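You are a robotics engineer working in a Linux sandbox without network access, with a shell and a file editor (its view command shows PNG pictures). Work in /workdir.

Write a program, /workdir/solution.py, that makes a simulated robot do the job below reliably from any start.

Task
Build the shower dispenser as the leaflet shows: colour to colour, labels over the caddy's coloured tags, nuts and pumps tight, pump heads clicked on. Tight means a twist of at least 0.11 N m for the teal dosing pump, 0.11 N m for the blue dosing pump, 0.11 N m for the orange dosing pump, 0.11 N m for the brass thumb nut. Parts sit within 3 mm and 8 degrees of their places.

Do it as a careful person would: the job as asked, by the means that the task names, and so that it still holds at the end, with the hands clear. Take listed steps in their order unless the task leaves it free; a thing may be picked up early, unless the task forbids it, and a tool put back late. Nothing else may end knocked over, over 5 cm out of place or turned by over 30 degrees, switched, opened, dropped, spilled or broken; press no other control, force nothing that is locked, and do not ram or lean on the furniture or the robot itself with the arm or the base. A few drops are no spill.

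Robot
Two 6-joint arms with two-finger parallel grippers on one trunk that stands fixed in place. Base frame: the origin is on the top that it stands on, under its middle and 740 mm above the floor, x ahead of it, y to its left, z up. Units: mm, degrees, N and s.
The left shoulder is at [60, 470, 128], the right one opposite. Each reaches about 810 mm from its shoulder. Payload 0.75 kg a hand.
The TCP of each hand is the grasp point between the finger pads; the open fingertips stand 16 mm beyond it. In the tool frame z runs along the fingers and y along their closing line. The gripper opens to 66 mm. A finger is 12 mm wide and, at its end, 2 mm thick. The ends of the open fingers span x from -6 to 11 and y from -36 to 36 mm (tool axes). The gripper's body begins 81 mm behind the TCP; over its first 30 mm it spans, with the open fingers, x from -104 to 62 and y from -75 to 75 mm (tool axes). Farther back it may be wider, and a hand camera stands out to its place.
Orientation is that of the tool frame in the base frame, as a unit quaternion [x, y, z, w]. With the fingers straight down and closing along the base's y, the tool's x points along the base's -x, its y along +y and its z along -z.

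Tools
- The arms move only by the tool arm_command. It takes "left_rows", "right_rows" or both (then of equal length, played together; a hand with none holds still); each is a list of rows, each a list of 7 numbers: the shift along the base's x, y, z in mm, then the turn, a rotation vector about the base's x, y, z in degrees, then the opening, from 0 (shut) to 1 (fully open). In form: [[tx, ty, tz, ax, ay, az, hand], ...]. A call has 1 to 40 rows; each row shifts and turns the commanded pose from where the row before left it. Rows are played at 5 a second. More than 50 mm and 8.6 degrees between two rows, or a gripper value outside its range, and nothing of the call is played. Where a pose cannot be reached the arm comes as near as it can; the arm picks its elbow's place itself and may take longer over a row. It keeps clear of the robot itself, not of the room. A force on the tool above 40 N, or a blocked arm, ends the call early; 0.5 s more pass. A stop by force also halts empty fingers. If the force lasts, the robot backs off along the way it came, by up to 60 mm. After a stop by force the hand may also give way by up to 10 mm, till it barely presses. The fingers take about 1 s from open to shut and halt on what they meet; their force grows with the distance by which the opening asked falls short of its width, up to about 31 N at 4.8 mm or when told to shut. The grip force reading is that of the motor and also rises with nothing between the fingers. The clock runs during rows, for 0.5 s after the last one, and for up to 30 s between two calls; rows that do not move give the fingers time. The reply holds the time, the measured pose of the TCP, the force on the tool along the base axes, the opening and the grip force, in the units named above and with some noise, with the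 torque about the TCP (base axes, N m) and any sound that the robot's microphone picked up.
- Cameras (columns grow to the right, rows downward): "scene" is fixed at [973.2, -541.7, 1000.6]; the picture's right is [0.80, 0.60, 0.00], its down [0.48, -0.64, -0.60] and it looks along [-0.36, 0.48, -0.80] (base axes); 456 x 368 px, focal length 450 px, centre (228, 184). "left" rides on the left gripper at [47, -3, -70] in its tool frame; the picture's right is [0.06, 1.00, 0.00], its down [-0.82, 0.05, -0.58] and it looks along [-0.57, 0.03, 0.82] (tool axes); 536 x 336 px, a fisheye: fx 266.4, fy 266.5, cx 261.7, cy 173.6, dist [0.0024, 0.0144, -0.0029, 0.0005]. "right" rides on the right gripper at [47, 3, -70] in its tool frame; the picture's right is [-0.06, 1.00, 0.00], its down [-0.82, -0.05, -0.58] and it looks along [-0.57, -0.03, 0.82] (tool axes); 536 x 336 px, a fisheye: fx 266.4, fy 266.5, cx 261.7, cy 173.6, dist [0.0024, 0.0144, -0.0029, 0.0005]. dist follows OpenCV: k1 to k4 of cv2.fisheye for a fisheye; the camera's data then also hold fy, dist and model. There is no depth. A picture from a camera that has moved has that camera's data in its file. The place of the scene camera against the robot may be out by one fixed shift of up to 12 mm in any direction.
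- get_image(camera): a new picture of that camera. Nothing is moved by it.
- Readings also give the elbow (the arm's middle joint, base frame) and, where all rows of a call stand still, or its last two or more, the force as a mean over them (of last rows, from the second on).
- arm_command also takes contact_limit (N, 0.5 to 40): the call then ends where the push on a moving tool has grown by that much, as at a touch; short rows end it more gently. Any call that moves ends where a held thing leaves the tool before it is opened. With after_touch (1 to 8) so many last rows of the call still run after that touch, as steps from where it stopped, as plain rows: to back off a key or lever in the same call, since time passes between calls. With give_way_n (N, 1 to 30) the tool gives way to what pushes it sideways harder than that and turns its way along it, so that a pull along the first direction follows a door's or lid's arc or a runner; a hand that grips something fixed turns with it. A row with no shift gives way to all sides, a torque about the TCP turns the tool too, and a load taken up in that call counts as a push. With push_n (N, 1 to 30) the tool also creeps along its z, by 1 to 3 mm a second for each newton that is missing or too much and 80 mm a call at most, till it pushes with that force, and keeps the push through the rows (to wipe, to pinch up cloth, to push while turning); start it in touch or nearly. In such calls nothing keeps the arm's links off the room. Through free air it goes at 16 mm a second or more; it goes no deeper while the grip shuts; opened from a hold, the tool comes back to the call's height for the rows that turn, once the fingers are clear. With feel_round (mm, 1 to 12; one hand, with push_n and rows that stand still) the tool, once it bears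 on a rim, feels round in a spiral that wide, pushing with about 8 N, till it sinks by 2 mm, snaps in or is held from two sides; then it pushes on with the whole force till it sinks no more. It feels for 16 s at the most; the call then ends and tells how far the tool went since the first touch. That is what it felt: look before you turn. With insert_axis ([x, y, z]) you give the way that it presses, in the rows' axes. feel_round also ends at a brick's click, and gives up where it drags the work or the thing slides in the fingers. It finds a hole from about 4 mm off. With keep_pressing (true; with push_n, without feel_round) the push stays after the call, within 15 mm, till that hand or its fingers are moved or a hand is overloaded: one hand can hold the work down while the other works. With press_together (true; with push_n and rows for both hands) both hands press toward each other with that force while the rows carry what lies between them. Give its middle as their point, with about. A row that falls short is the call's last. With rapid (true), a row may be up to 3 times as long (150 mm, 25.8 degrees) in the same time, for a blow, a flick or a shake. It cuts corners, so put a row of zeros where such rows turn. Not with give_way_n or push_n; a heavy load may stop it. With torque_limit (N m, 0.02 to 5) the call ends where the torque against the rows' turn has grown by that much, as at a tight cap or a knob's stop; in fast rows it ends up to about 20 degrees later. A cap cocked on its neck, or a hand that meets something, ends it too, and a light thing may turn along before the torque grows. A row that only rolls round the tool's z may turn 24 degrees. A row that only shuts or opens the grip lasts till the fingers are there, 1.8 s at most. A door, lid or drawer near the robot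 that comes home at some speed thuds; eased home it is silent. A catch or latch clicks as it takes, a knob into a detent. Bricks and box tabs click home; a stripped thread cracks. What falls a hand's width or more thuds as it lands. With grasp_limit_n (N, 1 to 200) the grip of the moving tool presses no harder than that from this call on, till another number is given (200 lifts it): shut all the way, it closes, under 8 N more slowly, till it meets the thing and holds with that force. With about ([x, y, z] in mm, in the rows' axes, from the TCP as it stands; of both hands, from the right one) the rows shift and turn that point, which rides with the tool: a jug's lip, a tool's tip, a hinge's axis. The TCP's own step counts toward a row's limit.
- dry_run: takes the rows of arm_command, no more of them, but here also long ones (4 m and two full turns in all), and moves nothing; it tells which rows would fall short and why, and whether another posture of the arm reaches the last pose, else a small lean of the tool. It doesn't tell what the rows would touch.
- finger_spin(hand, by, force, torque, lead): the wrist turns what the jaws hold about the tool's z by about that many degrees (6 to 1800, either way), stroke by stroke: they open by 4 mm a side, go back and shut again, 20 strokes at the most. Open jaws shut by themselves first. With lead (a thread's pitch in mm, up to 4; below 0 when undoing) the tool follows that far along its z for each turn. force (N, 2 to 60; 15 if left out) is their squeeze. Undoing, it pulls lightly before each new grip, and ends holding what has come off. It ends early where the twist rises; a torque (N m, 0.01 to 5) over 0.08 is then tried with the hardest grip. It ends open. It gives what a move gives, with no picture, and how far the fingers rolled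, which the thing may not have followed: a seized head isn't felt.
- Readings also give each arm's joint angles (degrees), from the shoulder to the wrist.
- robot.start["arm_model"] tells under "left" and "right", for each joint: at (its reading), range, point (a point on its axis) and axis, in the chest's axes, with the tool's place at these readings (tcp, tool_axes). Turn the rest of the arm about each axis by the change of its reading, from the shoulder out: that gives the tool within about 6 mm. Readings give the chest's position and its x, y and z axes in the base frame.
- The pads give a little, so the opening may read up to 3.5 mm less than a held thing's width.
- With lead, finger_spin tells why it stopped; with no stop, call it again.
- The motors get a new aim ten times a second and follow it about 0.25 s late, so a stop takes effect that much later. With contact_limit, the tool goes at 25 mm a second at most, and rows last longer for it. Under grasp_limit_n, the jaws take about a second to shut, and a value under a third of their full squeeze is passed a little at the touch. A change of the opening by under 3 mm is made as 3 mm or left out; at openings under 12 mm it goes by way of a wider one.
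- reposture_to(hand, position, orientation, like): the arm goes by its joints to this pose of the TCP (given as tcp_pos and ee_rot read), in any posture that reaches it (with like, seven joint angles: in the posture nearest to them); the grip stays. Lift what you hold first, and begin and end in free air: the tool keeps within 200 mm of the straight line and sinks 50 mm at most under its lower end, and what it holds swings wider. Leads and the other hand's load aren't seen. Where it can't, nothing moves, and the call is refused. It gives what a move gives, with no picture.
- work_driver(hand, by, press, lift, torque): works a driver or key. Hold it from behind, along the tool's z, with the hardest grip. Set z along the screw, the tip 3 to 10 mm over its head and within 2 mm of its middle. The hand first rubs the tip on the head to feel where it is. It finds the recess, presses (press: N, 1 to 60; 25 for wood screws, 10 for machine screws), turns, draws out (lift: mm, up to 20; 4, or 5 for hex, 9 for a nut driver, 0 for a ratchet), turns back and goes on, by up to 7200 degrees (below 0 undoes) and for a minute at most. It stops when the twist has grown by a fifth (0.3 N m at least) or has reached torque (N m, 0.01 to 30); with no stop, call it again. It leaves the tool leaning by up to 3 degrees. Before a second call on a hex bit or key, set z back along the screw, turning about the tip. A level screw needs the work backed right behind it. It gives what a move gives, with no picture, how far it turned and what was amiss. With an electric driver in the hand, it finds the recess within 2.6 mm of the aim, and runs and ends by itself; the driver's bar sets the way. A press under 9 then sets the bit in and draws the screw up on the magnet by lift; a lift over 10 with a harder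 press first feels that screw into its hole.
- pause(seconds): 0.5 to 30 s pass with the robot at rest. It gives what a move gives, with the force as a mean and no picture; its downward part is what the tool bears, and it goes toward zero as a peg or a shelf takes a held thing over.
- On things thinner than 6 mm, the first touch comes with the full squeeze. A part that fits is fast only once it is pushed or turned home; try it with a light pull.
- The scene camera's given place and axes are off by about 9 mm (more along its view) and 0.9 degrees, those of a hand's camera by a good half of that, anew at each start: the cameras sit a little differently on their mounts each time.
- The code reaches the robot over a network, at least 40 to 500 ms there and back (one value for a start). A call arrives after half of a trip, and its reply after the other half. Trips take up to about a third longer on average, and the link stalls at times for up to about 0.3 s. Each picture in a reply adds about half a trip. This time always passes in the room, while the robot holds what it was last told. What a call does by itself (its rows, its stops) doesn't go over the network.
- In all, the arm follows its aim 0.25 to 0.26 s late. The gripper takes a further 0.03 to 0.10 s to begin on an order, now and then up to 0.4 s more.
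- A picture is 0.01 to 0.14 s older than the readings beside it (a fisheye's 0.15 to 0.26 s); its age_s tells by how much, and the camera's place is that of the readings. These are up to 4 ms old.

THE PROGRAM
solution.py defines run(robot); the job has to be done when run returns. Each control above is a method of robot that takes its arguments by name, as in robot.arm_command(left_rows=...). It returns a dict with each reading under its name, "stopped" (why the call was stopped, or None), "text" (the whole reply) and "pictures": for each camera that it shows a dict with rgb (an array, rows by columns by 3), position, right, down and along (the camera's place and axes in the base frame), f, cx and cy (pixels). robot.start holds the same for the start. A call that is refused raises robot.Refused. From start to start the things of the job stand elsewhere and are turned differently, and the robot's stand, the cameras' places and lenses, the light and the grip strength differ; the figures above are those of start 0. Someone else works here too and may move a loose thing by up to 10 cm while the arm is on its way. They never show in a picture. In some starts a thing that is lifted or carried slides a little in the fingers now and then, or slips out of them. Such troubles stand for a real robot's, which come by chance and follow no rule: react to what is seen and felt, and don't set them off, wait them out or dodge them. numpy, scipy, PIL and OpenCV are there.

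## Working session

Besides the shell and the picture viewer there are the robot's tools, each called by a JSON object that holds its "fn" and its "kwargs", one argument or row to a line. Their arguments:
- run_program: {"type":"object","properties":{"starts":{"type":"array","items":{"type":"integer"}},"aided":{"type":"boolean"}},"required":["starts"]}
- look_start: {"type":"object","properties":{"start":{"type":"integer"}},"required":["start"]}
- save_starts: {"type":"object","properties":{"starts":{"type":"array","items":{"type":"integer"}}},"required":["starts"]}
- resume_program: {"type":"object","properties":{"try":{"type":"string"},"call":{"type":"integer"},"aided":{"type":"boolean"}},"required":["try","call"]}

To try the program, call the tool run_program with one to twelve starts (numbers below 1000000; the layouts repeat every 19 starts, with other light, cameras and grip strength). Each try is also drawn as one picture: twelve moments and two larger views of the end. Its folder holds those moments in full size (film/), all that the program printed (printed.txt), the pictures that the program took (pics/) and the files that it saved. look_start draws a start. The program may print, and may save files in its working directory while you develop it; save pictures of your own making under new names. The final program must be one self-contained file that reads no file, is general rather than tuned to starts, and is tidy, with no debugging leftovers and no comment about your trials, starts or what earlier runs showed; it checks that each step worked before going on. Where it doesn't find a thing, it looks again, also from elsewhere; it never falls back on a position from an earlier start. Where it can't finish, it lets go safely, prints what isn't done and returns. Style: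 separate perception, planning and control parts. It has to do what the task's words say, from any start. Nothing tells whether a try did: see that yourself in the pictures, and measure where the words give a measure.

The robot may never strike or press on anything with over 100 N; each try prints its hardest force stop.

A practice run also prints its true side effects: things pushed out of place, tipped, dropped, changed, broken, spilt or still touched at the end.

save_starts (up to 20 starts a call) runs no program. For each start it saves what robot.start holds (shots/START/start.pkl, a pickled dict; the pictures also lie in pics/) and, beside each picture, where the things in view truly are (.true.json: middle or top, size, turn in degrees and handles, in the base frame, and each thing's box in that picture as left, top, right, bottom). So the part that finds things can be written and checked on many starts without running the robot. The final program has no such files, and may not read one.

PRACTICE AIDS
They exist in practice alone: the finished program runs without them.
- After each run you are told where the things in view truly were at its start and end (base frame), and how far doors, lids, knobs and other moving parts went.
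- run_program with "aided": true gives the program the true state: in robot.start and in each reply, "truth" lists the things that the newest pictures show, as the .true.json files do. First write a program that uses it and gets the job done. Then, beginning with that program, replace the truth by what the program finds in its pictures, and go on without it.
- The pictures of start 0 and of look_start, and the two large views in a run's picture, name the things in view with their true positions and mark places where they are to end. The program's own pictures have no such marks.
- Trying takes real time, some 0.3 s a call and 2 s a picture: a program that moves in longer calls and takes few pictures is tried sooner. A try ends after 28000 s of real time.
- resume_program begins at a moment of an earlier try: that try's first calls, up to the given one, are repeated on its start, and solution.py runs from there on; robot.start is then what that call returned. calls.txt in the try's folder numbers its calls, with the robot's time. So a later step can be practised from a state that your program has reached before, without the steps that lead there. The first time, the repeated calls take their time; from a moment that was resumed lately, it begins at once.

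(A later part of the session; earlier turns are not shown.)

```bash
cd /workdir/dev && cat control.py plan.py
```

```text
from grasp import *
# ======================================================================================
# Control
# ======================================================================================


class Arm:
    """Moves one arm to true poses. A joint comes to rest short of its aim by its friction, and sags under weight,
    so the aim is led by that much; slack is where in its band of friction each joint stands now, and strain how far
    the aim has run on beyond that."""

    FRICTION = np.array([0.3, 0.7, 0.45, 0.08, 0.06, 0.24])
    SAG = np.array([0.0, 0.18, 0.15, 0.7, 0.9, 0.0])
    GIVE = np.array([0.36, 0.36, 0.3, 1.4, 1.8, 0.0])
    LEAST_STEP = np.array([0.25, 0.25, 0.4, 0.0, 0.0, 0.0])

    def __init__(self, robot, side):
        self.robot, self.side, self.heard = robot, side, ""
        self.model = ArmModel(side, inv(self.read(robot.start)) @ View(robot.start["pictures"][side]).given)
        self.slack, self.strain, self.opening = np.zeros(6), np.zeros(6), FULL_OPENING
        self.load = self.grip = self.taken = None

    def read(self, reply):
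        side = self.side
        T = pose(Rotation.from_quat(reply[f"{side}_ee_rot"]).as_matrix(), reply[f"{side}_tcp_pos"])
        self.q = joints_near(side, T, np.delete(reply[f"{side}_joint angles"], 2))
        self.width, self.force = reply[f"{side}_gripper_width"], np.array(reply[f"{side}_force"])
        self.twist = -T[:3, 2] @ reply[f"{side}_wrist_torque"]
        self.heard += "".join(line for line in reply["text"].splitlines() if line.startswith("heard"))
        return T

    def tool(self):
        return self.model.tool(self.q)

    def aim(self, q, slack):
        return fk(self.side, q - self.SAG * weight_torques(self.side, q) + slack)

    def play(self, steps, most_turn=8.5, **options):
        """Plays steps of the commanded pose, and returns why they were stopped, if so."""
        rows = []
        for step in steps:
            pieces = math.ceil(max(length(step[:3]) / 49, length(step[3:]) / most_turn, 1))
            rows += [[*(step / pieces).tolist(), self.opening / FULL_OPENING]] * pieces
        for first in range(0, len(rows), 40):
            reply = self.robot.arm_command(**{f"{self.side}_rows": rows[first:first + 40]}, **options)
            self.read(reply)
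            if reply["stopped"]:
                self.slack, self.strain = np.zeros(6), np.zeros(6)
                return reply["stopped"]
        return None

    def paced(self, way, pace):
        """Joint angles, row by row, along a way; no row is longer than pace, and the ends are eased."""
        dense = [self.q]
        for q in way:
            dense += list(np.linspace(dense[-1], q, 2 + int(np.abs(q - dense[-1]).max() / 3))[1:])
        steps = [step_between(fk(self.side, a), fk(self.side, b)) for a, b in zip(dense, dense[1:])]
        effort = np.cumsum([0] + [max(length(s[:3]) / pace, length(s[3:]) / min(pace, 7.5), 1e-6) for s in steps])
        marks = np.cumsum([1.0] if effort[-1] < 0.4 else [0.6] + [1.0] * int(effort[-1]) + [0.5, 0.2])
        return np.array([np.interp(marks / marks[-1] * effort[-1], effort, joint) for joint in np.array(dense).T]).T

    def follow(self, way, pace=40.0, touch=None):
        """Goes through joint waypoints. With touch (N), it stops at such a push and tells whether it did."""
        aims, slack, last, run = [self.aim(self.q, self.slack)], self.slack, self.q, np.zeros(6)
        for k, q in enumerate(self.paced(way, pace)):
            move = q - last
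            run = np.where(move * run < 0, 0, run) + move
            slack = np.where(np.abs(run) > 0.05 + 0.3 * self.LEAST_STEP, np.sign(run) * self.FRICTION, slack)
            aims += [self.aim(last, (self.slack + 3 * slack) / 4)] * (k == 0) + [self.aim(q, slack)]
            last = q
        steps = [step_between(a, b) for a, b in zip(aims, aims[1:])] + [np.zeros(6)]
        stopped = self.play(steps, **({"contact_limit": touch} if touch else {}))
        if not stopped:
            self.note_lag(slack + last - self.q, run)
        elif not touch or "left the tool" in stopped:
            raise Setback(f"the {self.side} arm was stopped ({stopped})")
        return bool(stopped)

    def note_lag(self, lag, run):
        """Splits what the joints lag behind their aim, after running so far one way, into slack and strain."""
        self.slack = np.clip(lag, np.where(run > 0.6, self.FRICTION - 0.1, -self.FRICTION),
                             np.where(run < -0.6, 0.1 - self.FRICTION, self.FRICTION))
        self.strain = self.strain + lag - self.slack

    def relax(self):
        """Takes the aim back to where the tool is, after it has pressed or pulled on something."""
        step = step_between(self.aim(self.q + self.strain, self.slack), self.aim(self.q, self.slack))
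        self.strain = np.zeros(6)
        if length(step) > 1.5:
            self.play([step / 4] * 4 + [np.zeros(6)])

    def line(self, *poses, pace=15.0, touch=None):
        """Moves the tool along straight lines through true poses."""
        way, last = [], self.tool()
        for T in poses:
            step = step_between(last, T)
            count = 1 + int(max(length(step[:3]) / 12, length(step[3:]) / 4))
            way += [self.model.joints_for(stepped(last, step * (k + 1) / count)) for k in range(count)]
            last = T
        if any(q is None for q in way):
            raise Setback(f"the {self.side} arm cannot reach along that line")
        return self.follow(way, pace, touch)

    def shift(self, step, **options):
        return self.line(shifted(self.tool(), step), **options)

    def settle(self, T, point=(0, 0, 0), tolerance=0.7, span=50.0, rounds=3):
        """Brings a point of the tool, and what lies within span of it, over the place that it has in the pose T: for
        some rounds with all joints and then, as the large ones cannot take very small steps, with the wrist alone. It
        lets be when something holds the wrist back."""
        goal, before = self.model.joints_for(T), self.strain
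        for k in range(rounds + 6):
            now = self.tool()
            miss, turn = apply(T, point) - apply(now, point), step_between(now, T)[3:]
            coarse = k < rounds and goal is not None and (abs(miss[2]) > 3 or length(turn[:2]) > 1.2 or length(miss[:2]) > 3.5)
            if not coarse and max(length(miss[:2]), span * math.radians(abs(turn[2]))) < tolerance * (1 + 0.08 * k):
                break
            q = np.where(np.abs(goal - self.q) > self.LEAST_STEP, goal, self.q) if coarse else self.q.copy()
            then = self.model.tool(q)
            left = np.r_[(apply(T, point) - apply(then, point))[:2], step_between(then, T)[5]]
            q += (1.0 if coarse else 0.75) * self.wrist_steps(q, point) @ left
            self.follow([q], 8.0)
            if np.abs(self.strain - before)[3:5].max() > 0.8:
                note("held back", self.strain - before)  #D
                self.relax()
                break
        self.strain = np.zeros(6)
        self.tries = k  #D

    def wrist_steps(self, q, point):
        """The steps of the joints, of which only the wrist's move, for a level shift of a point and a turn about the upright."""
        J = jacobian(self.side, q, point)[[0, 1, 5]] * (0, 0, 0, 1, 1, 1)
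        return np.linalg.solve(J.T @ J + 0.03 * np.eye(6), J.T)

    def play_aims(self, aims):
        stopped = self.play([step_between(a, b) for a, b in zip(aims, aims[1:])] + [np.zeros(6)])
        if stopped:
            raise Setback(f"the {self.side} arm was stopped ({stopped})")

    def per_newton(self, point):
        """How far each joint gives, and has to be aimed on, where a point of the tool bears down with one newton."""
        return -self.GIVE * np.degrees(jacobian(self.side, self.q, point)[2]) / 1000

    def stir(self, T, point, depth, radius, swing):
        """Leans lightly on a point of the tool that has caught, so that it sinks by depth once it is free. Meanwhile the
        wrist takes it on a growing spiral round its place in the pose T, and swings it to and fro."""
        wrist, press = self.wrist_steps(self.q, point), self.per_newton(point)
        press *= -depth / (jacobian(self.side, self.q, point)[2] @ press)
        centre = np.r_[(apply(T, point) - apply(self.tool(), point))[:2], step_between(self.tool(), T)[5]].clip(-5, 5)
        slack = np.where(np.abs(press) > 0.3 * self.LEAST_STEP + 0.05, np.sign(press) * self.FRICTION, self.slack)
        aims = [self.aim(self.q, self.slack)]
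        for k in range(1, 40):
            share = np.interp(k, (0, 3, 33, 39), (0, 0.1, min(1, 6 / depth), 1))
            size = np.interp(k, (2, 8, 32, 37), (0, 0.4, 1, 0))
            sway = size * np.array([radius * math.cos(0.85 * k), radius * math.sin(0.85 * k), swing * math.sin(1.35 * k)])
            goal = self.q + share * press + wrist @ (min(k / 3, 1) * centre + sway)
            aims.append(self.aim(goal, slack))
        self.play_aims(aims)
        self.note_lag(slack + goal - self.q, np.zeros(6))

    def push(self, most, farthest, point):
        """Leans straight down on a point of the tool, harder and harder, till a snap is heard, or the force (N) or the
        depth is reached."""
        q, per_newton, start, force = self.q + self.strain, self.per_newton(point), self.tool(), 0.0
        while force < most and "snap" not in self.heard and self.force[2] < 33 and start[2, 3] - self.tool()[2, 3] < farthest:
            self.play_aims([self.aim(q + (force + more) * per_newton, self.slack) for more in (0, 1.5, 3)])
            force += 3
        self.strain = q + force * per_newton - self.q
        note("pushed", force, self.force, self.heard, step_between(start, self.tool()))  #D

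    def set_fingers(self, opening):
        self.opening = float(np.clip(opening, 0, FULL_OPENING))
        self.play([np.zeros(6)] * 2)

    def roll(self, angle, pace=20.0, **options):
        """Turns the tool about its own axis, clockwise as seen from behind."""
        axis = self.aim(self.q, self.slack)[:3, 2]
        return self.play([np.r_[0, 0, 0, angle * axis], np.zeros(6)], pace, **options)
from eyes import *
# ======================================================================================
# Planning: postures, routes and viewpoints
# ======================================================================================


def reach_cost(arm, T):
    """For a tool pose, or a stack of them: a cost for coming near the ends of the joints' ranges or the stretched
    arm, and for a wrist that is nearly straight or bent back."""
    q = arm.model.rough_joints(T)
    low, high = np.array([-150, -90, 42, -65, 30, -145]), np.array([150, 62, 155, 65, 105, 145])
    strain = np.maximum(np.maximum(low - q, q - high), 0).clip(max=45) @ (1, 1, 0.7, 0.2, 0.6, 0.4)
    return np.where(within_limits(q, 5), strain, NEVER)[()]


def ranked(options, surcharge, count=1000):
    """The best few of some (cost, option) pairs, as (cost, detail), once surcharge(option), which is dear to work
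    out, has added its (cost, detail) to them."""
    best = []
    for cost, option in sorted(options, key=lambda pair: pair[0]):
        if cost >= (best[-1][0] if len(best) == count else NEVER):
            break
        extra, detail = surcharge(option)
        if cost + extra < NEVER:
            best = sorted(best + [(cost + extra, detail)], key=lambda pair: pair[0])[:count]
    return best


def cheapest(options, surcharge):
    return (ranked(options, surcharge, 1) or [(NEVER, None)])[0]


def rises(arm, q):
    """Ways up from a posture, as (cost, waypoints). Where the arm runs out of reach, it leans the tool outward or
    draws it in."""
    T, ways = arm.model.tool(q), [(0, [q])]
    outward = unit((T[:3, 3] - SHOULDER[arm.side]) * (1, 1, 0))
    for give in (np.r_[0, 0, 0, 3 * np.cross(outward, Z)], np.r_[-10 * outward, 0, 0, 0]):
        way, given = [q], 0
        for height in range(30, 241, 30):
            for given in range(given, 16):
                higher = arm.model.rough_joints(stepped(shifted(T, height * Z), given * give))
                if within_limits(higher, 2) and higher[2] > min(q[2], 32) - 3:
                    break
            if not within_limits(higher) or np.abs(higher - way[-1]).max() > 40:
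                break
            way = way + [higher]
            if height in (30, 60, 120, 180, 240) and (given or give[3:].any()):
                ways.append((height + 4 * given, way))
    return ways + [(100 + 9 * angle, [q, q - angle * np.eye(6)[1]]) for angle in (13, 24, 36) if q[1] - angle > -85]


def route(arm, room, goal):
    """Joint waypoints that take the arm, with its load, clear of the room to the goal."""
    def measure(q):
        T = arm.model.tool(q)
        load = room.gap(moved(T @ arm.grip, shape_spheres(arm.load.shape))) if arm.load else room.FAR
        return min(room.arm_gap(arm.side, q, T, max(arm.width, arm.opening)), load), T[:3, 3]

    ends = [measure(arm.q), measure(goal)]

    @functools.lru_cache(None)
    def shortfall(a, b):
        worst = 0.0
        for q in np.linspace(a, b, 2 + int((np.abs(np.subtract(a, b)) / (2, 2, 3, 5, 4, 8)).max())):
            gap, place = measure(q)
            worst = max(worst, min([18] + [g - 1 + 0.15 * length(place - p) for g, p in ends]) - gap)
            if worst > 10:
                return NEVER
        return worst

    def danger(way):
        worst = 0.0
        for a, b in zip(way, way[1:]):
            worst = max(worst, shortfall(tuple(a), tuple(b)) if worst < NEVER else worst)
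        return 60 * worst, way[1:]

    ups, downs = rises(arm, arm.q), rises(arm, goal)
    _, way = cheapest([(c + d, up + down[::-1]) for c, up in ups for d, down in downs], danger)
    if way is None:
        raise Setback(f"no clear way for the {arm.side} arm")
    return way


def looking_at(arm, target, distance, outward, sideways, roll, aside=0.0):
    """The tool's pose, with these leans (away from the shoulder, and across) and this roll, in which the camera
    sees a target just over the fingertips, or that many degrees to the side."""
    R = rz(azimuth(target - SHOULDER[arm.side])) @ ry(-outward) @ rx(sideways) @ ry(180) @ rz(roll)
    return pose(R, target - R @ apply(arm.model.mount(), distance * unit(ry(aside) @ (0, -0.27, 1))))


def best_stand(arm, room, options):
    """The best of some (cost, tool pose) pairs that is clear of the room, as (cost, joint angles)."""
    def crowding(T):
        q = arm.model.rough_joints(T)
        return (0 if q[4] > 0 and room.arm_gap(arm.side, q, T, FULL_OPENING) > 20 else NEVER), q

    return cheapest([(cost + 0.3 * reach_cost(arm, T), T) for cost, T in options], crowding)


def viewpoint(arm, room, target, distance, outward, sideways, roll):
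    """Joint angles from which the camera sees a target as nearly as may be in the wanted way; None if there are none."""
    return best_stand(arm, room, [(abs(more) + farther / 3, looking_at(arm, target, distance + farther, outward + more, sideways, roll))
                                  for more in (0, 8, 16, 24, 34, 45, -10, -20) for farther in (0, 40, 90)])[1]


def vantage(arms, world, subject, target, direction, distance):
    """An arm and joint angles from which its camera has a free sight of a target on the subject, from about this
    direction. None if there are none."""
    room, others, best = Room(world.placed()), world.placed(subject), (NEVER, None, None)
    near = [(shape, inv(T)) for shape, T in others if length(apply(T, shape.middle) - target) < shape.radius + distance]
    points = target + 12 * np.array([X, -X, Y, -Y, Z])
    for arm in arms:
        options = []
        for posture in itertools.product((-15, 0, 15, 30, 50), range(-40, 41, 20), range(-150, 151, 30), (-35, 0, 35)):
            T = looking_at(arm, target, distance, *posture)
            eye = apply(T, arm.model.mount()[:3, 3])
            off = angle_between(eye - target, direction)
            if off < 50 and reach_cost(arm, T) < NEVER:
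                hidden = sum(shape.hides(apply(back, eye), apply(back, points)).sum() for shape, back in near)
                options.append((off + 0.1 * abs(posture[3]) + 12 * hidden, T))
        best = min(best, (*best_stand(arm, room, options), arm), key=lambda option: option[0])
    return None if best[0] == NEVER else (best[2], best[1])


def lookouts(arm, world, view, hover, points):
    """A few choices of tool poses near the hover from which the camera, past fingers and load, sees most of what lies
    round these points of the caddy. Where they are several, each choice has a pose on either side of them."""
    whole, room = world.assembly(), Room(world.placed(arm.load))
    load = [(arm.load.shape, inv(arm.model.mount()) @ arm.grip)]
    worth = np.array([np.exp(-np.linalg.norm(whole.points - point, axis=1) / 25) + 0.03 / len(points) ** 2 for point in points])

    def blindness(T):
        if reach_cost(arm, T) == NEVER:
            return NEVER
        index = visible_edges(view, whole, inv(T @ arm.model.mount()) @ world.caddy.T, load)[0]
        return reach_cost(arm, T) / 40 - np.log(worth[:, index].sum(1) + 0.01).sum()

    def crowding(stands):
        gap = min(min(room.hand_gap(T, arm.width), room.gap(moved(T @ arm.grip, shape_spheres(arm.load.shape)))) for T in stands)
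        return (0 if gap > 7 else NEVER), stands

    options = []
    for far, heading, up in itertools.product((20, 40, 60, 80), range(0, 360 // len(points), 30 // len(points)), (0, 25, 50)):
        stands = [shifted(hover, world.caddy.T[:3, :3] @ rz(side * heading) @ (far, 0, up)) for side in (1, -1)[:len(points)]]
        options.append((math.hypot(far, up) / 50 + np.mean([blindness(T) for T in stands]), stands))
    return [stands for _, stands in ranked(options, crowding, 3)]
```

```bash
cd /workdir/dev && cat grasp.py room.py
```

```text
from plan import *
# ======================================================================================
# Planning: grasps and places
# ======================================================================================

STAND_OFF, SET_DOWN_RISE = 55.0, 25.0

# The tool's pose in the part's frame, and the part's width there.
Grasp = collections.namedtuple("Grasp", "G width")
# Who takes a part and how, the opening to come with, and the shifts that draw it clear.
Hold = collections.namedtuple("Hold", "arm grasp opening way_out")


def backed(T, distance):
    return T @ pose(p=-distance * Z)


def grasps(kind, T, floor):
    """(cost, grasp) for the ways in which the fingers can hold a part that lies at T."""
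    floor += 0.6 if kind is BAR else 2.5
    for grip in kind.grips:
        tool = T @ grip.G
        tilt, roll = math.degrees(math.acos(np.clip(-tool[2, 2], -1, 1))), math.degrees(math.asin(min(abs(tool[2, 1]), 1)))
        if tilt > 75 or roll > 35:
            continue
        back = 0.0
        for frame, lowest, opening in ((grip.G, grip.lowest, grip.width), (tool, floor, grip.width + 9)):
            fingers = moved(frame, finger_spheres(round(opening)))
            back = max(back, (lowest - (fingers[:, 2] - fingers[:, 3]).min()) / max(-frame[2, 2], 0.05))
        if back <= 11:
            yield grip.cost + (tilt / 20) ** 2 + (roll / 10) ** 2 + (back / 6) ** 3, Grasp(backed(grip.G, back), grip.width)


def access(arm, room, T, width):
    """The cost of coming to a grasp, or leaving it, along the fingers, and the opening to do it with."""
    def tightness(opening):
        q = arm.model.rough_joints(T)
        if room.arm_gap(arm.side, q, T, opening) < 0.3:
            return NEVER, opening
        gap = min(room.hand_gap(shifted(backed(T, back), 5 * Z), opening) for back in (0, 15, 35, STAND_OFF))
        return (NEVER if gap < 2 else 3 * max(0.0, min(6.5, (opening - width) / 2 - 1) - gap)), opening

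    extra = 0.5 * reach_cost(arm, backed(T, STAND_OFF))
    return cheapest([(extra + cost, min(width + margin, FULL_OPENING)) for cost, margin in ((0, 16), (6, 9))], tightness)


def way_out(arm, room, T, grasp, shape):
    """The cost of drawing a grasped part clear of its surroundings till it can go straight up, and the shifts."""
    load = moved(inv(grasp.G), shape_spheres(shape))

    def gap(shift):
        return min(room.hand_gap(shifted(T, shift), grasp.width), room.gap(moved(shifted(T, shift), load)))

    def scraping(way):
        corners, start, gone = [np.zeros(3), *way, way[-1] + 100 * Z], gap(np.zeros(3)), 0.0
        for a, b in zip(corners, corners[1:]):
            count = 1 + int(length(b - a) / 12)
            for shift in np.linspace(a, b, count + 1)[1:]:
                gone += length(b - a) / count
                if gap(shift) < min(start + 0.15 * gone, 5) - 1:
                    return NEVER, way
        return 0.5 * max(reach_cost(arm, shifted(T, shift)) for shift in way), way

    behind = azimuth(-T[:3, 2]) if T[2, 2] > -0.98 else azimuth(SHOULDER[arm.side] - T[:3, 3])
    ways = [(0, [22 * Z])] + [(4 + far / 15 + abs(turn) / 30 + 20 / up, [up * Z, up * Z + far * rz(behind + turn) @ X])
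                              for far in (35, 70, 110) for turn in (0, -40, 40, -90, 90) for up in (22, 8)]
    return cheapest(ways, scraping)


def best_target(arm, world, part, grasp, targets, rise):
    """The cost of the best of some target poses for a part that is held like this and let down from that
    height, and that pose."""
    room, eye = Room(world.placed(part)), grasp.G @ arm.model.mount()
    ahead = apply(inv(eye), -rise * Z)
    blind = 40 * bool(upright(targets[0]) and abs(ahead[1]) > 0.62 * ahead[2])
    blind += max(0.0, 42 - np.abs(eye[:2, 3]).max()) / 3 if part.kind is BOTTLE else 0

    def crowding(T):
        tool = T @ grasp.G
        cost = access(arm, room, tool, grasp.width)[0]
        if cost < NEVER:
            gap = min(room.hand_gap(shifted(tool, up * Z), grasp.width) for up in np.linspace(10, rise, 4))
            cost += NEVER if gap < 3 else 2 * max(0.0, 10 - gap)
        return cost, T

    tools = np.array(targets) @ grasp.G
    return cheapest(zip(blind + reach_cost(arm, tools) + 0.5 * reach_cost(arm, pose(p=rise * Z) @ tools), targets), crowding)


def holds(arms, world, part, lift=None, keep_out=(), count=1000, leeway=0.0):
    """(cost, hold) for the ways to take a part from where it lies, the best first. With lift, it is to go straight
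    up by that much."""
    around, with_part = (Room([*placed, *keep_out], leeway=leeway) for placed in (world.placed(part), world.placed()))

    def taking(option):
        arm, grasp = option
        coming, opening = access(arm, with_part, part.T @ grasp.G, grasp.width)
        if lift is None and coming < NEVER:
            leaving, way = way_out(arm, around, part.T @ grasp.G, grasp, part.shape)
        else:
            leaving, way = 0.5 * reach_cost(arm, shifted(part.T @ grasp.G, (lift or 0) * Z)), [(lift or 0) * Z]
        return coming + leaving, Hold(arm, grasp, opening, way)

    return ranked([(cost + reach_cost(arm, part.T @ grasp.G), (arm, grasp))
                   for cost, grasp in grasps(part.kind, part.T, world.floor(part.heart())) for arm in arms], taking, count)


def plan_transfer(world, part, choices, targets, rise):
    """The best of some holds for taking a part to one of the targets, as (cost, (hold, target))."""
    def placing(hold):
        cost, target = best_target(hold.arm, world, part, hold.grasp, targets, rise)
        return cost, (hold, target)

    return cheapest(choices, placing)


def free_places(world, part, rest, keep_out):
    """Poses in which a part can rest like this on the bare table, well clear of everything."""
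    room, spheres = Room(world.placed(part) + keep_out, -NEVER), shape_spheres(part.shape)
    poses = (world.resting(part.kind, rest, (x, y), heading) for x in range(300, 601, 50)
             for y in range(-540, 541, 45) if room.gap(np.array([(x, y, 10, 25.0)])) > 20 for heading in range(0, 360, 30))
    return [T for T in poses if room.gap(moved(T, spheres)) > 20 and apply(T, spheres[:, :3])[:, 0].max() < 650]


def distinct(options, key):
    """Of some (cost, option) pairs, the cheapest for each value of key(option)."""
    return list({key(option): (cost, option) for cost, option in sorted(options, key=lambda pair: -pair[0])}.values())


def plan_staging(arms, world, part, choices, targets, rise, keep_out):
    """The best way to set a part down on the table, so that it can be taken on from there to one of the targets
    with another grasp, as (cost, (hold, resting pose))."""
    places = np.array(free_places(world, part, part.kind.rests[0], keep_out))

    def attitude(option):
        return option[0].side, option[1].width, *np.round(5 * (places[0] @ option[1].G)[2, :3])

    def placing(option):
        return best_target(option[0], world, part, option[1], targets, rise)[0], option

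    def least(options):
        return np.min([np.full(len(places), NEVER)] + [cost + reach_cost(o[0], places @ o[1].G) for cost, o in options], axis=0)

    def both_ways(k):
        room = Room(world.placed(part) + keep_out + [(part.shape, places[k])])
        onward = cheapest([(cost + reach_cost(arm, places[k] @ grasp.G), (arm, room, places[k] @ grasp.G, grasp.width))
                           for cost, (arm, grasp) in seconds], lambda option: access(*option))[0]
        cost, plan = plan_transfer(world, part, firsts, [places[k]], SET_DOWN_RISE) if onward < NEVER else (NEVER, None)
        return cost + onward - bound[k], plan

    options = [(cost, (arm, grasp)) for cost, grasp in grasps(part.kind, places[0], 0) for arm in arms]
    firsts = distinct(choices, attitude)
    seconds = distinct(ranked(options if part.kind.period else distinct(options, attitude), placing), attitude)
    bound = least(firsts) + least(seconds)
    far = np.linalg.norm(places[:, :2, 3] - part.T[:2, 3], axis=1)
    return cheapest(sorted(zip(bound + far / 60, range(len(places))))[:80], both_ways)


def alike(T, period):
    """The poses that serve as well as T."""
    return [T @ pose(rz(turn)) for turn in range(0, 360, period or 15)]


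def screwing_pose(point, heading):
    return pose(rz(heading) @ ry(180), point)


def screwing_cost(arm, point):
    """The cost of holding the tool straight down at a point, and a little over it."""
    heading = azimuth(point - SHOULDER[arm.side])
    return sum(reach_cost(arm, screwing_pose(point + up * Z, heading)) for up in (0, 18))


def footprint_gaps(T, things):
    """How far each thing is from the footprint of the caddy at T."""
    base = Shape(5)
    base.boxes = np.array([[0, 0, 0, 133, 39.5, 400, 0]])
    room = Room([(base, T)])
    return [room.distances(apply(t.T, t.shape.points)).min() for t in things]


def working_cost(arms, T):
    """The cost of reaching straight down to every screw and, less needful, to the pump heads, with the caddy at T."""
    def cost(x, height):
        return min(screwing_cost(arm, apply(T, (x, 0, height))) for arm in arms)

    return sum(cost(x, NECK_TOP + 8) for x in SOCKETS + STUDS) + sum(min(cost(x, NECK_TOP + 45), 40) / 2 for x in SOCKETS)


def caddy_places(arms, world):
    """(cost, pose, parts in the way) for places of the caddy at which the arms reach straight down to every screw."""
    fixed = [t for t in [world.leaflet] + world.trays if t.T is not None]
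    loose = [t for t in world.things(world.caddy, *fixed) if t.seat is None]
    here, yaw, places = world.caddy.T, azimuth(world.caddy.T[:, 0]), []
    parts_side = np.sign(np.mean([t.T[1, 3] for t in world.pumps + world.heads if t.T is not None]))
    square = 90 + 180 * round((yaw - 90) / 180)
    for x, y, turn in itertools.product(range(330, 451, 8), range(-64, 65, 8), (0, -8, 8, -16, 16)):
        T = pose(rz(square + turn), (x, y, 0))
        cost = working_cost(arms, T)
        if cost < NEVER:
            gaps = footprint_gaps(T, fixed)
            cost += sum(NEVER if gap < 8 else max(0, 25 - gap) for gap in gaps)
        if cost < NEVER:
            way = [stepped(here, s * step_between(here, T)) for s in (0.33, 0.66)]
            on_the_way = np.min([footprint_gaps(P, fixed + loose) for P in way], axis=0)
            blocking = [t for t, passing, near in zip(loose, on_the_way[len(fixed):], footprint_gaps(T, loose))
                        if passing < 12 or near < 30]
            if on_the_way[:len(fixed)].min(initial=NEVER) > 6:
                cost += 12 * len(blocking) - 0.35 * min(parts_side * y, 36) + 0.15 * abs(square + turn - yaw)
                places.append((cost, T, blocking))
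    return sorted(places, key=lambda place: place[0])


def hemmed_in(arms, world, place):
    """The loose parts that will be much harder to take once the caddy stands built at that place."""
    def cost(part, keep_out):
        return min([cost for cost, _ in holds(arms, world, part, None, keep_out, 1)], default=NEVER)

    near = [part for part in world.pumps + world.heads + world.nuts
            if part.T is not None and part.seat is None and footprint_gaps(place, [part])[0] < 150]
    return [part for part in near if cost(part, world.built_at(place)) > cost(part, ()) + 20]
from things import *
# ======================================================================================
# Clearance
# ======================================================================================

BODY = np.array(
    [(x, y, -103, 22) for x in (-23, 23) for y in (-53, -27, 0, 27, 53)]
    + [(x, y, -84, 3) for x in (-42, 0, 42) for y in (-72, -36, 36, 72)]
    + [(47, 0, -76, 18), (42, 0, -105, 22), (0, 0, -145, 45), (0, 0, -200, 48), (-55, 0, -103, 22)]
    + [(-82, y, z, 22) for y in (-6, 6) for z in (-103, -120)] + [(-100, y, -85, 4) for y in (-21, 21)], float)


@functools.lru_cache(None)
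def finger_spheres(opening):
    """Small spheres (centre and radius, tool frame) over the surface of the fingers."""
    spheres = []
    for z in (15.5, 10, 4, -4, -14, -26, -40, -55, -70):
        x0, x1, y0, y1 = (np.interp(-z, -FINGER[:, 0], FINGER[:, k]) for k in (1, 2, 3, 4))
        radius = np.interp(z, (-70, 0, 16), (4, 1, 0.5))
        spheres += [(x, sign * (opening / 2 + y), z, radius) for sign in (-1, 1) for x in np.linspace(x0 - 1, x1 + 1, 3)
                    for y in (y0 + radius, y1)]
    return np.array(spheres)


@functools.lru_cache(None)
def shape_spheres(shape):
    _, first = np.unique(np.round(shape.points / 9), axis=0, return_index=True)
    return np.c_[shape.points[first], np.ones(len(first))]


def moved(T, spheres):
    return np.c_[apply(T, spheres[:, :3]), spheres[:, 3]]


class Room:
    """The table and some placed shapes, to keep clear of, or to brush by no more than the leeway."""

    FAR = 25.0

    def __init__(self, placed, table=0.0, leeway=0.0):
        boxes = np.array([box for shape, _ in placed for box in shape.boxes]).reshape(-1, 7)
        frames = np.array([T for shape, T in placed for _ in shape.boxes]).reshape(-1, 4, 4)
        self.axes = frames[:, :3, :3]
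        self.centres = (self.axes @ boxes[:, :3, None])[..., 0] + frames[:, :3, 3]
        self.half, self.corner, self.table, self.leeway = boxes[:, 3:6], boxes[:, 6:], table, leeway

    def distances(self, points, near=slice(None)):
        """Distance of each point (columns) from each box (rows)."""
        out = np.abs((points - self.centres[near, None]) @ self.axes[near]) - self.half[near, None]
        corner = self.corner[near]
        a, b = out[..., 0] + corner, out[..., 1] + corner
        flat = np.hypot(np.maximum(a, 0), np.maximum(b, 0)) + np.minimum(np.maximum(a, b), 0) - corner
        return np.hypot(np.maximum(flat, 0), np.maximum(out[..., 2], 0)) + np.minimum(np.maximum(flat, out[..., 2]), 0)

    def gap(self, spheres):
        points, radii = spheres[:, :3], spheres[:, 3]
        middle = points.mean(0)
        near = self.distances(middle[None])[:, 0] < (np.linalg.norm(points - middle, axis=1) + radii).max() + self.FAR
        least = min(self.FAR, (points[:, 2] - radii).min() - self.table)
        return self.leeway + (min(least, (self.distances(points, near) - radii).min()) if near.any() else least)

    def hand_gap(self, T, opening):
        return min(self.gap(moved(T, finger_spheres(round(opening)))), self.gap(moved(T, BODY)) - 3)

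    def arm_gap(self, side, q, T, opening):
        """Clearance of the hand and the forearm, from the room and from each other."""
        elbow, wrist = chain(side, q)[2][2:4]
        forearm = np.c_[np.linspace(wrist, elbow, 7), np.full(7, 42.0)]
        block = np.linalg.norm(forearm[1:, :3] - apply(T, (-82, 0, -120)), axis=1).min() - 60
        return min(self.hand_gap(T, opening), self.gap(forearm), block)
```

```bash
cd /workdir/runs && grep -h "pushed" 02[6-9]_*/log.txt 030_*/log.txt | cut -c1-150 | tail -70
```

```text
#698 pushed 27.00 [2.0 -6.9 24.6] heard: snap [-4.8 2.3 -24.4 2.8 1.9 0.2]
#730 pushed 21.00 [3.1 -4.2 23.8] heard: snap [-0.8 -0.5 -8.3 0.3 0.9 0.1]
#761 pushed 12.00 [0.6 -0.2 18.3] heard: snap [-0.0 -0.0 -6.3 0.5 0.3 0.0]
#898 pushed 12.00 [2.2 -2.4 17.2] heard: snap [-0.9 1.8 -8.0 0.9 0.3 -0.2]
#925 pushed 12.00 [3.0 -5.1 18.9] heard: snap [-1.2 1.9 -8.4 1.0 0.4 -0.3]
#953 pushed 15.00 [0.7 0.0 21.4] heard: snap [0.7 1.3 -8.6 0.8 0.5 -0.0]
#633 pushed 24.00 [1.0 -2.2 21.0]  [-8.2 4.7 -22.7 3.0 2.7 0.0]
#621 pushed 15.00 [2.9 -1.8 20.9] heard: snap [-0.8 2.2 -8.3 1.0 0.5 -0.3]
#646 pushed 12.00 [1.5 -2.3 16.1] heard: snap [0.4 2.1 -8.4 0.9 0.6 -0.1]
#674 pushed 12.00 [0.8 -0.3 19.9] heard: snap [-0.6 0.6 -8.1 0.9 0.7 -0.1]
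#728 pushed 15.00 [1.1 -2.2 15.3] heard: snap [-1.0 1.6 -7.3 0.9 0.2 -0.4]
#773 pushed 21.00 [3.1 -4.6 21.0] heard: snap [-0.6 -0.0 -9.1 0.6 0.6 0.2]
#800 pushed 18.00 [2.3 -2.9 19.3] heard: snap [-0.6 0.5 -8.4 0.5 0.2 -0.0]
#701 pushed 24.00 [1.5 -3.1 20.3]  [-5.2 6.1 -18.0 2.8 1.7 0.4]
#685 pushed 12.00 [-0.1 -0.7 19.6]  [-0.3 0.5 -2.5 0.8 0.3 0.3]
#710 pushed 21.00 [-0.2 -1.0 24.1] heard: snap [-0.6 0.2 -4.3 -0.6 0.2 0.2]
#739 pushed 12.00 [2.2 -4.3 19.3]  [1.4 0.5 -4.3 0.4 0.0 -0.0]
#762 pushed 18.00 [3.0 5.3 28.3] heard: snap [-0.8 0.1 -4.3 -0.3 0.1 0.1]
#807 pushed 12.00 [1.2 -2.6 17.9] heard: snap [-0.0 -0.4 -5.8 0.8 0.3 -0.1]
#669 pushed 9.00 [2.7 5.2 15.9] heard: snap [0.1 0.0 -4.5 -0.6 0.3 -0.1]
#702 pushed 12.00 [2.2 -4.4 17.4] heard: snap [-0.1 1.1 -6.6 0.7 0.2 0.1]
#732 pushed 12.00 [0.2 -0.7 18.3] heard: snap [0.4 0.2 -6.4 1.0 0.2 0.2]
#647 pushed 12.00 [2.9 -3.8 19.9]  [0.2 0.6 -2.0 0.3 0.2 0.0]
#665 pushed 18.00 [-0.6 -3.7 18.6] heard: snap [-0.0 -1.1 -3.6 -0.3 0.1 0.0]
#697 pushed 12.00 [0.0 1.2 16.9] heard: snap [1.1 0.3 -5.9 0.6 0.3 0.1]
#725 pushed 12.00 [1.6 1.0 19.8]  [0.1 1.3 -4.5 0.6 0.4 0.0]
#751 pushed 33.00 [-5.3 7.7 34.3]  [-1.0 1.7 -5.5 0.6 0.7 -0.1]
#782 pushed 33.00 [-0.5 2.2 33.6]  [-1.1 1.8 -5.6 0.7 0.8 -0.1]
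#815 pushed 33.00 [-5.5 8.7 34.0]  [-1.0 1.8 -3.6 0.2 0.7 0.3]
#845 pushed 33.00 [0.1 2.0 34.2]  [-0.3 1.4 -7.7 1.0 0.8 -0.2]
#874 pushed 33.00 [-6.5 10.2 33.2]  [-0.4 1.1 -6.7 0.7 0.6 -0.1]
#683 pushed 12.00 [3.8 -6.2 18.5] heard: snap [0.8 0.1 -7.8 0.7 0.5 0.1]
#710 pushed 9.00 [1.0 -0.1 17.0] heard: snap [0.5 0.2 -5.5 0.3 0.3 0.1]
#737 pushed 12.00 [-1.6 -0.3 21.6]  [0.1 0.1 -2.5 0.4 0.2 0.2]
#752 pushed 12.00 [0.8 -2.2 22.8] heard: snap [-0.3 0.5 -3.4 -0.1 0.3 0.2]
#686 pushed 12.00 [4.0 -5.4 18.3]  [0.1 0.2 -3.8 0.5 0.1 0.1]
#705 pushed 24.00 [0.8 1.2 34.6]  [-0.1 0.7 -1.4 0.1 -0.1 0.0]
#734 pushed 30.00 [-0.4 -1.1 34.8]  [-0.4 0.5 -2.7 -0.4 -0.3 0.0]
#810 pushed 27.00 [-2.7 -4.0 35.0]  [-0.9 -0.3 -0.4 0.0 -0.5 0.3]
#865 pushed 12.00 [0.4 -2.8 17.6] heard: snap [-0.3 -0.6 -6.2 0.6 0.4 0.1]
#895 pushed 12.00 [-1.5 4.1 17.1] heard: snap [0.2 0.1 -5.9 0.4 0.2 0.0]
#682 pushed 12.00 [-1.1 2.9 19.6] heard: snap [-1.4 2.6 -6.2 1.4 0.5 0.1]
#719 pushed 12.00 [3.1 -6.6 19.2] heard: snap [1.1 0.8 -6.3 0.7 0.2 0.1]
#761 pushed 12.00 [4.8 -4.3 20.4] heard: snap [-0.2 0.2 -6.3 0.7 0.5 -0.0]
#626 pushed 12.00 [3.1 -5.3 19.3] heard: snap [-0.5 0.4 -6.0 0.8 0.3 -0.3]
#657 pushed 12.00 [0.0 -0.3 19.2] heard: snap [-0.5 0.4 -5.3 0.9 0.4 -0.1]
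#685 pushed 12.00 [0.5 0.4 20.6]  [0.4 -0.3 -2.2 0.3 0.3 -0.0]
#705 pushed 18.00 [-2.6 2.9 19.3] heard: snap [-0.5 0.4 -3.9 0.4 -0.0 -0.1]
```

```bash
cd /workdir/dev && cat devlib.py spy.py m_a.py m_c.py tg1.py lg; ls ../runs/030_start9; cat ../runs/030_start9/log.txt | cut -c1-200 | head -30
```

```text
import glob,pickle
def allcalls(d): return [c for f in sorted(glob.glob(f'/workdir/runs/{d}/calls*.pkl')) for c in pickle.load(open(f,'rb'))]
from job import *
from crop import load, crop, tile
from PIL import Image, ImageDraw
import pickle, time, glob
np.set_printoptions(precision=2,suppress=True,linewidth=200)
def overlay(view,items,box=None,sc=3,gamma=.8):
    """items: (shape, world pose)"""
    box=box or (0,0,view.width,view.height); items=[(s,inv(view.camera)@T) for s,T in items]
    im=crop(view.rgb*(0.6+0.4*view.usable[...,None]),box,sc,False,gamma); d=ImageDraw.Draw(im)
    for k,(sh,T) in enumerate(items):
        idx,pix,nor=visible_edges(view,sh,T,[o for j,o in enumerate(items) if j!=k])
        if not len(idx): continue
        off,bel=edge_offsets(view,pix,nor,sh.paints[idx],.8)
        for p,o in zip((pix-box[:2]+.5)*sc,bel): d.rectangle([p[0]-.5,p[1]-.5,p[0]+.5,p[1]+.5],fill='magenta' if o>.4 else 'red')
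    return im
def around(view,sh,T,m=10):
    p=view.pixels_of(apply(T,sh.points)); lo=np.clip(p.min(0)-m,0,[view.width-20,view.height-20]); hi=np.maximum(np.minimum(p.max(0)+m,[view.width,view.height]),lo+20)
    return (int(lo[0]),int(lo[1]),int(hi[0]),int(hi[1]))
def zoom(v,sh,T,w=330,h=260,extra=(),m=10):
    b=around(v,sh,T,m); return overlay(v,[(sh,T),*extra],b,min(w/(b[2]-b[0]),h/(b[3]-b[1]),6))
from truthlib import start_truth
class Stub: pass
def rundir(tag): return sorted(glob.glob(f'/workdir/runs/{tag}'))[0]
def load_views(d,upto=None):
    C=pickle.load(open(d+'/calls.pkl','rb')); r=Stub(); r.start=C[0][2]; j=Job(r); V=[]
    for name,kw,rep in C[1:upto]:
        if name=='get_image':
            V.append(j.eyes.view(rep['pictures'][kw['camera']],dict(zip(SIDES,j.arms)).get(kw['camera']))); V[-1].truth=rep.get('truth')
        elif 'left_tcp_pos' in rep:
            for a in j.arms: a.read(rep)
    return j,V
NAMES={'caddy':'dispenser caddy','leaflet':'dispenser leaflet','parts tray':'pump parts tray','bottle tray':'pump bottle tray','locking bar':'locking bar','first nut':'brass thumb nut','second nut':'brass thumb nut'}
for c in COLOURS: NAMES.update({c+' bottle':c+' pump bottle',c+' pump':c+' dosing pump',c+' pump head':c+' pump head'})
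def centre(th):
    k=th.kind; return apply(th.T,{PUMP:(0,0,-23.8),HEAD:(0,-10.3,9),BOTTLE:(0,0,61),BAR:(0,0,3),NUT:(0,0,8),CADDY:(0,0,64),LEAFLET:(0,0,133),PARTS_TRAY:(0,0,49),BOTTLE_TRAY:(0,0,8)}[k])
def error(th,truth):
    c=[t for t in truth if t['name']==NAMES[th.name]]
    if th.T is None or not c: return None
    t=min(c,key=lambda t:length(centre(th)-t['centre'])); per={PUMP:0,NUT:0,BOTTLE:90,BAR:180,BOTTLE_TRAY:180,CADDY:180}.get(th.kind,360)
    return np.r_[centre(th)-t['centre'],wrap(azimuth(th.T[:,0])-t['yaw'],per) if per else 0]
import spy
def replay(d,ck):
    """job restored at checkpoint ck=(run,n); returns j, {call number: view} for the run d that was resumed there"""
    C=allcalls(d); r=Stub(); r.start=C[0][2]
    j=spy.restore(r,pickle.load(open(f'/workdir/runs/{ck[0]}/ck_{ck[1]}.pkl','rb'))); V={}
    base=int(open(f'/workdir/runs/{d}/calls.txt').read().split('\n')[-2].split()[0])-len(C)+1
    for n,(name,kw,rep) in enumerate(C):
        if n and name=='get_image':
            arm=dict(zip(SIDES,j.arms)).get(kw['camera']); v=V[n+base]=j.eyes.view(rep['pictures'][kw['camera']],arm); v.truth=rep.get('truth'); v.arm=arm; v.q=arm and arm.q.copy()
        elif 'left_tcp_pos' in rep:
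            for a in j.arms: a.read(rep)
    return j,V
def raw(v,sc=1,box=None): return crop(v.rgb,box or (0,0,v.width,v.height),sc,False,.8)

def session(d):
    """calls of a whole run, and a function at(n) giving (job restored at the last checkpoint before n, view of picture n)"""
    C=allcalls(d); cks=sorted(int(f.split('_')[-1][:-4]) for f in glob.glob(f'/workdir/runs/{d}/ck_*'))
    S=pickle.load(open(f'/workdir/runs/{d}/snaps.pkl','rb')) if glob.glob(f'/workdir/runs/{d}/snaps.pkl') else {}
    def at(n,j=None):
        r=Stub(); r.start=C[0][2]
        j=j or spy.restore(r,pickle.loads(S[n]) if n in S else pickle.load(open(f'/workdir/runs/{d}/ck_{max(k for k in cks if k<=n)}.pkl','rb')))
        rep=[c[2] for c in C[:n] if 'left_tcp_pos' in c[2]][-1]
        for a in j.arms: a.read(rep)
        name,kw,rep=C[n]; assert name=='get_image',(n,name)
        arm=dict(zip(SIDES,j.arms)).get(kw['camera']); v=j.eyes.view(rep['pictures'][kw['camera']],arm); v.truth=rep.get('truth'); v.arm=arm; v.n=n
        return j,v
    return C,at
def pics(C,a,b): return [(n,C[n][1]['camera']) for n in range(a,min(b+1,len(C))) if C[n][0]=='get_image']
from job import *
cv2.setNumThreads(1)
import pickle, traceback, os
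np.set_printoptions(precision=1,suppress=True,linewidth=220)
SPY=[]
def note(*a):
    def f(x):
        if isinstance(x,(float,np.floating)): return f'{x:.2f}'
        if isinstance(x,np.ndarray): return '['+' '.join(f'{v:.1f}' for v in x.ravel())+']'
        if isinstance(x,tuple): return '('+' '.join(f(v) for v in x)+')'
        return str(x)
    if SPY:
        with open('log.txt','a') as o: print(f'#{SPY[0].n()}',*map(f,a),file=o)
    else: print(*map(f,a))
import builtins; builtins.note=note
class Spy:
    """Records every call for offline replay."""
    def __init__(s, robot, base=0): s.robot=robot; s.start=robot.start; s.Refused=robot.Refused; s.calls=[('start',{},robot.start)]; s.base=base; s.job=None; s.snaps={}; SPY[:]=[s]
    def n(s): return s.base+len(s.calls)-1
    def __getattr__(s, name):
        if name.startswith('__'): raise AttributeError(name)
        def call(**kw):
            r=getattr(s.robot,name)(**kw); s.calls.append((name,kw,r))
            if name=='get_image' and s.job and kw['camera']!='scene': s.snaps[s.n()]=pickle.dumps(state(s.job))
            return r
        return call
    def save(s):
        for k in range(0,len(s.calls),100): pickle.dump(s.calls[k:k+100],open(f'calls_{k//100:02d}.pkl','wb'))
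        pickle.dump(s.snaps,open('snaps.pkl','wb'))
    def truth(s,word):
        for _,_,r in s.calls[::-1]:
            T=[t for t in r.get('truth') or [] if word in t['name']]
            if T: return [(t['name'].split()[0],t['centre'],t['yaw'],t['tilt']) for t in T]
def everything(w): return [w.caddy,w.leaflet]+w.trays+w.parts
def state(j):
    w=j.world
    return dict(things=[{k:v for k,v in t.__dict__.items() if k not in ('kind','shape','seen')} for t in everything(w)],socket=w.socket,scene=j.eyes.scene.errors,
        arms=[dict(mount=a.model.given_mount,errors=a.model.errors,slack=a.slack,strain=a.strain,opening=a.opening,grip=a.grip,taken=a.taken and tuple(a.taken),load=a.load and a.load.name,q=a.q,width=a.width) for a in j.arms])
def checkpoint(j,tag):
    pickle.dump(state(j),open(f'ck_{j.robot.n()}.pkl','wb')); note('CHECKPOINT',tag,'t',[c[2]['time'] for c in j.robot.calls if 'time' in c[2]][-1],'cpu',round(time.process_time()))
def restore(robot,S):
    j=Job.__new__(Job); j.robot=robot; j.world=w=World(); j.views=[]; j.sweeps=0; j.arms=[]
    for t,d in zip(everything(w),S['things']): t.__dict__.update(d); t.fast|=d.get('clicked',False)
    w.socket=S['socket']
    for side,d in zip(SIDES,S['arms']):
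        a=Arm.__new__(Arm); a.robot=robot; a.side=side; a.model=ArmModel(side,d['mount']); a.model.errors=d['errors']
        a.strain=d.get('strain',np.zeros(6)); a.taken=Taken(*d['taken']) if d.get('taken') else d['grip'] is not None and Taken(d['grip'],False,d['width']) or None; a.heard=''; a.force=np.zeros(3); a.slack,a.opening,a.grip,a.q,a.width=d['slack'],d['opening'],d['grip'],d['q'],d['width']; a.load=([t for t in everything(w) if t.name==d['load']]+[None])[0]; j.arms.append(a)
    j.eyes=Eyes(robot,w,j.arms); j.eyes.scene.errors=S['scene']
    return j
def begin(robot,ck=None):
    j=Job(Spy(robot)) if ck is None else restore(Spy(robot,ck[1]),pickle.load(open(f'/workdir/runs/{ck[0]}/ck_{ck[1]}.pkl','rb')))
    j.robot.job=j
    return j

def rel(j,word,fresh=True):
    """truth of things in the true caddy frame"""
    if fresh: j.robot.get_image(camera='scene')
    c=j.robot.truth('caddy')[0]; C=pose(rz(c[2]),(c[1][0],c[1][1],0))
    if C[:3,0]@j.world.caddy.T[:3,0]<0: C=C@pose(rz(180))
    return ' | '.join(f"{n} {apply(inv(C),p).round(1)} yaw {wrap(y-azimuth(C[:,0])):.1f} tilt {t}" for n,p,y,t in j.robot.truth(word) or [] if length(apply(inv(C),p)[:2]/(140,45))<1)+f' || caddy {np.round(c[1][:2],1)} {c[2]}'
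builtins.rel=rel

TRUE={'locking bar':'locking bar','first nut':'brass thumb nut','second nut':'brass thumb nut','caddy':'dispenser caddy'}
for c in COLOURS: TRUE.update({c+' bottle':c+' pump bottle',c+' pump':c+' dosing pump',c+' pump head':c+' pump head'})
CENTRE={PUMP:(0,0,-23.8),HEAD:(0,-10.3,9),BOTTLE:(0,0,61),BAR:(0,0,3),NUT:(0,0,8),CADDY:(0,0,64)}
def tru(j,part):
    """true origin of a part in the true caddy frame (as if upright), from the newest truth"""
    if not j.robot.start.get('truth'): return ''
    j.robot.get_image(camera='scene')
    c=j.robot.truth('caddy'); T=j.robot.truth(TRUE[part.name])
    if not c or not T: return '|| ?'
    c=c[0]; C=pose(rz(c[2]),(c[1][0],c[1][1],0))
    if C[:3,0]@j.world.caddy.T[:3,0]<0: C=C@pose(rz(180))
    n,p,y,t=min(T,key=lambda t:length(np.array(t[1])-part.heart()) if part.T is not None else 0)
    l=apply(inv(C),p)
    if length(l[:2]/(140,45))>1: return f'|| true {p} yaw {y} tilt {t}'
    return f"|| true {(l-CENTRE[part.kind]).round(1)} yaw {wrap(y-azimuth(C[:,0])):.0f} tilt {t} caddy {c[1][:2]} {c[2]}"
builtins.tru=tru; builtins.checkpoint=checkpoint
from spy import *
def run(robot):
    j=begin(robot)
    try:
        try: j.build(); note('DONE')
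        except Exception: note(traceback.format_exc()); print(traceback.format_exc()[-400:])
        j.finish()
        if robot.start.get('truth'):
            for p in j.world.parts: note('end',p.name,tru(j,p) if p.T is not None else None)
    finally: j.robot.save()
from spy import *
def run(robot):
    j=begin(robot,('027_start0',767)); w=j.world
    for a in j.arms: a.read(robot.start)
    R=lambda:j.robot.calls[-1][2]
    try:
        h=w.heads[0]; p=w.pumps[0]
        h.T=h.T@pose(rz(-14)); point=h.T[:3,3]+13*Z
        arm=min(j.arms,key=lambda arm:screwing_cost(arm,point))
        Ts=[screwing_pose(point,azimuth(h.T[:,0])+s)@pose(p=-2*X) for s in (90,270)]
        T=min(Ts,key=lambda T:reach_cost(arm,T)); note(arm.side,[reach_cost(arm,T) for T in Ts])
        arm.opening=38; j.travel(arm,arm.model.joints_for(shifted(T,25*Z)))
        before=h.T; j.find_again(h,arm); T=shifted(T,(h.T[:3,3]-before[:3,3])*(1,1,0)); note(step_between(before,h.T))
        arm.line(T,pace=6); arm.settle(T); arm.set_fingers(0); note('gripped',arm.width,arm.twist,tru(j,h),tru(j,p))
        for angle in (-4,-4,-4,-4,-4,4,4):
            q=arm.q[5]; s=arm.roll(angle,2,torque_limit=0.12); note('roll',angle,s,arm.q[5]-q,arm.twist,arm.heard,tru(j,h),tru(j,p))
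        arm.set_fingers(38); j.withdraw(arm); note(tru(j,h),tru(j,p))
    except Exception: note(traceback.format_exc())
    finally: j.robot.save()
from tw1 import *
def desc(c,t,t0):
    if t is None: return f'NONE'
    t=t[0]
    G=t.grasp.G; lean=angle_between(G[:3,2],-Z)*np.sign(G[2,0]+1e-9)
    return f'{t.arm.side[0]}{c:.0f}/{lean:.0f}'+('*' if len(t.way_out)>1 else '')+(f'w{t.grasp.width:.0f}' if t.grasp.width<20 or 43<t.grasp.width<44 else '')+('n' if t.opening-t.grasp.width<10 else '')+(f'({time.time()-t0:.0f}s)' if time.time()-t0>5 else '')
for i in map(int,sys.argv[1:] if __name__=="__main__" else []):
    j,V=world(i); w=j.world; arms=j.arms; t0=time.time()
    if w.caddy.T[1,0]<0: w.caddy.T=w.caddy.T@pose(rz(180))
    P=caddy_places(arms,w); c,T,bl=P[0]; out=f'{i} {c:.0f} {T[:2,3]} {azimuth(T[:,0]):.0f} {[b.name for b in bl]} {time.time()-t0:.0f}s'; t0=time.time()
    out+=' C:'+desc(*plan_transfer(w,w.caddy,holds(arms,w,w.caddy,0),[T],0),t0); w.put_caddy(T)
    seats=[(b,(x,0,8),40) for b,x in zip(w.bottles,SOCKETS)]+[(w.bar,(0,0,110),38)]+[(n,(x,0,122),28) for n,x in zip(w.nuts,STUDS)]+[(b,(x,0,123),105) for b,x in zip(w.pumps,SOCKETS)]+[(b,(x,0,153),26) for b,x in zip(w.heads,SOCKETS)]
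    for p,seat,rise in seats:
        t0=time.time(); H=holds(arms,w,p); A=alike(T@pose(p=seat),p.kind.period); c,t=plan_transfer(w,p,H,A,rise); out+=' '+desc(c,t,t0)
        if c>30:
            c,t=plan_staging(arms,w,p,H,A,rise,[]); out+='>'+desc(c,t,t0)+(str(t[1][:2,3].round().astype(int).tolist()).replace(' ','') if t else f'[{len(H)}]')
        if p in (w.bottles[2],w.bar,w.nuts[1],w.pumps[2]): out+=' |'
        p.seat=np.array(seat)-(8*Z if p.kind in (NUT,PUMP) else 0); w.put_caddy(T)
    print(out,flush=True)
#!/bin/bash
# lg RUN from to
awk -v a=$2 -v b=$3 '/^#/{n=substr($1,2)+0} n>=a&&n<=b' /workdir/runs/$1/log.txt | grep -v " stroke " | cut -c1-${4:-210}
calls.txt
calls_00.pkl
calls_01.pkl
ck_69.pkl
film
film.png
log.txt
pics
printed.txt
snaps.pkl
solution.py
#45 arms [7, 6]
#45 surveyed [('leaflet', 0.0)]
#69 CHECKPOINT caddy t 208.20 cpu 51
#69 CHECKPOINT teal bottle t 208.20 cpu 51
#69 CHECKPOINT blue bottle t 208.20 cpu 52
#69 CHECKPOINT orange bottle t 208.20 cpu 52
#69 SETBACK there is no place at which the caddy can be worked on
#75 SETBACK there is no place at which the caddy can be worked on
#81 SETBACK there is no place at which the caddy can be worked on
#87 SETBACK there is no place at which the caddy can be worked on
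#93 SETBACK there is no place at which the caddy can be worked on
#99 Traceback (most recent call last):
  File "solution.py", line 2786, in run
    try: j.build(); note('DONE')
         ~~~~~~~^^
  File "solution.py", line 2688, in build
    self.persist(lambda _: self.place_caddy(), [world.caddy])
    ~~~~~~~~~~~~^^^^^^^^^^^^^^^^^^^^^^^^^^^^^^^^^^^^^^^^^^^^^
  File "solution.py", line 2680, in persist
    raise failure
  File "solution.py", line 2641, in attempt
    action(*arguments)
    ~~~~~~^^^^^^^^^^^^
  File "solution.py", line 2651, in work_on
    action(thing)
    ~~~~~~^^^^^^^
  File "solution.py", line 2688, in <lambda>
    self.persist(lambda _: self.place_caddy(), [world.caddy])
                           ~~~~~~~~~~~~~~~~^^
  File "solution.py", line 2564, in place_caddy
```

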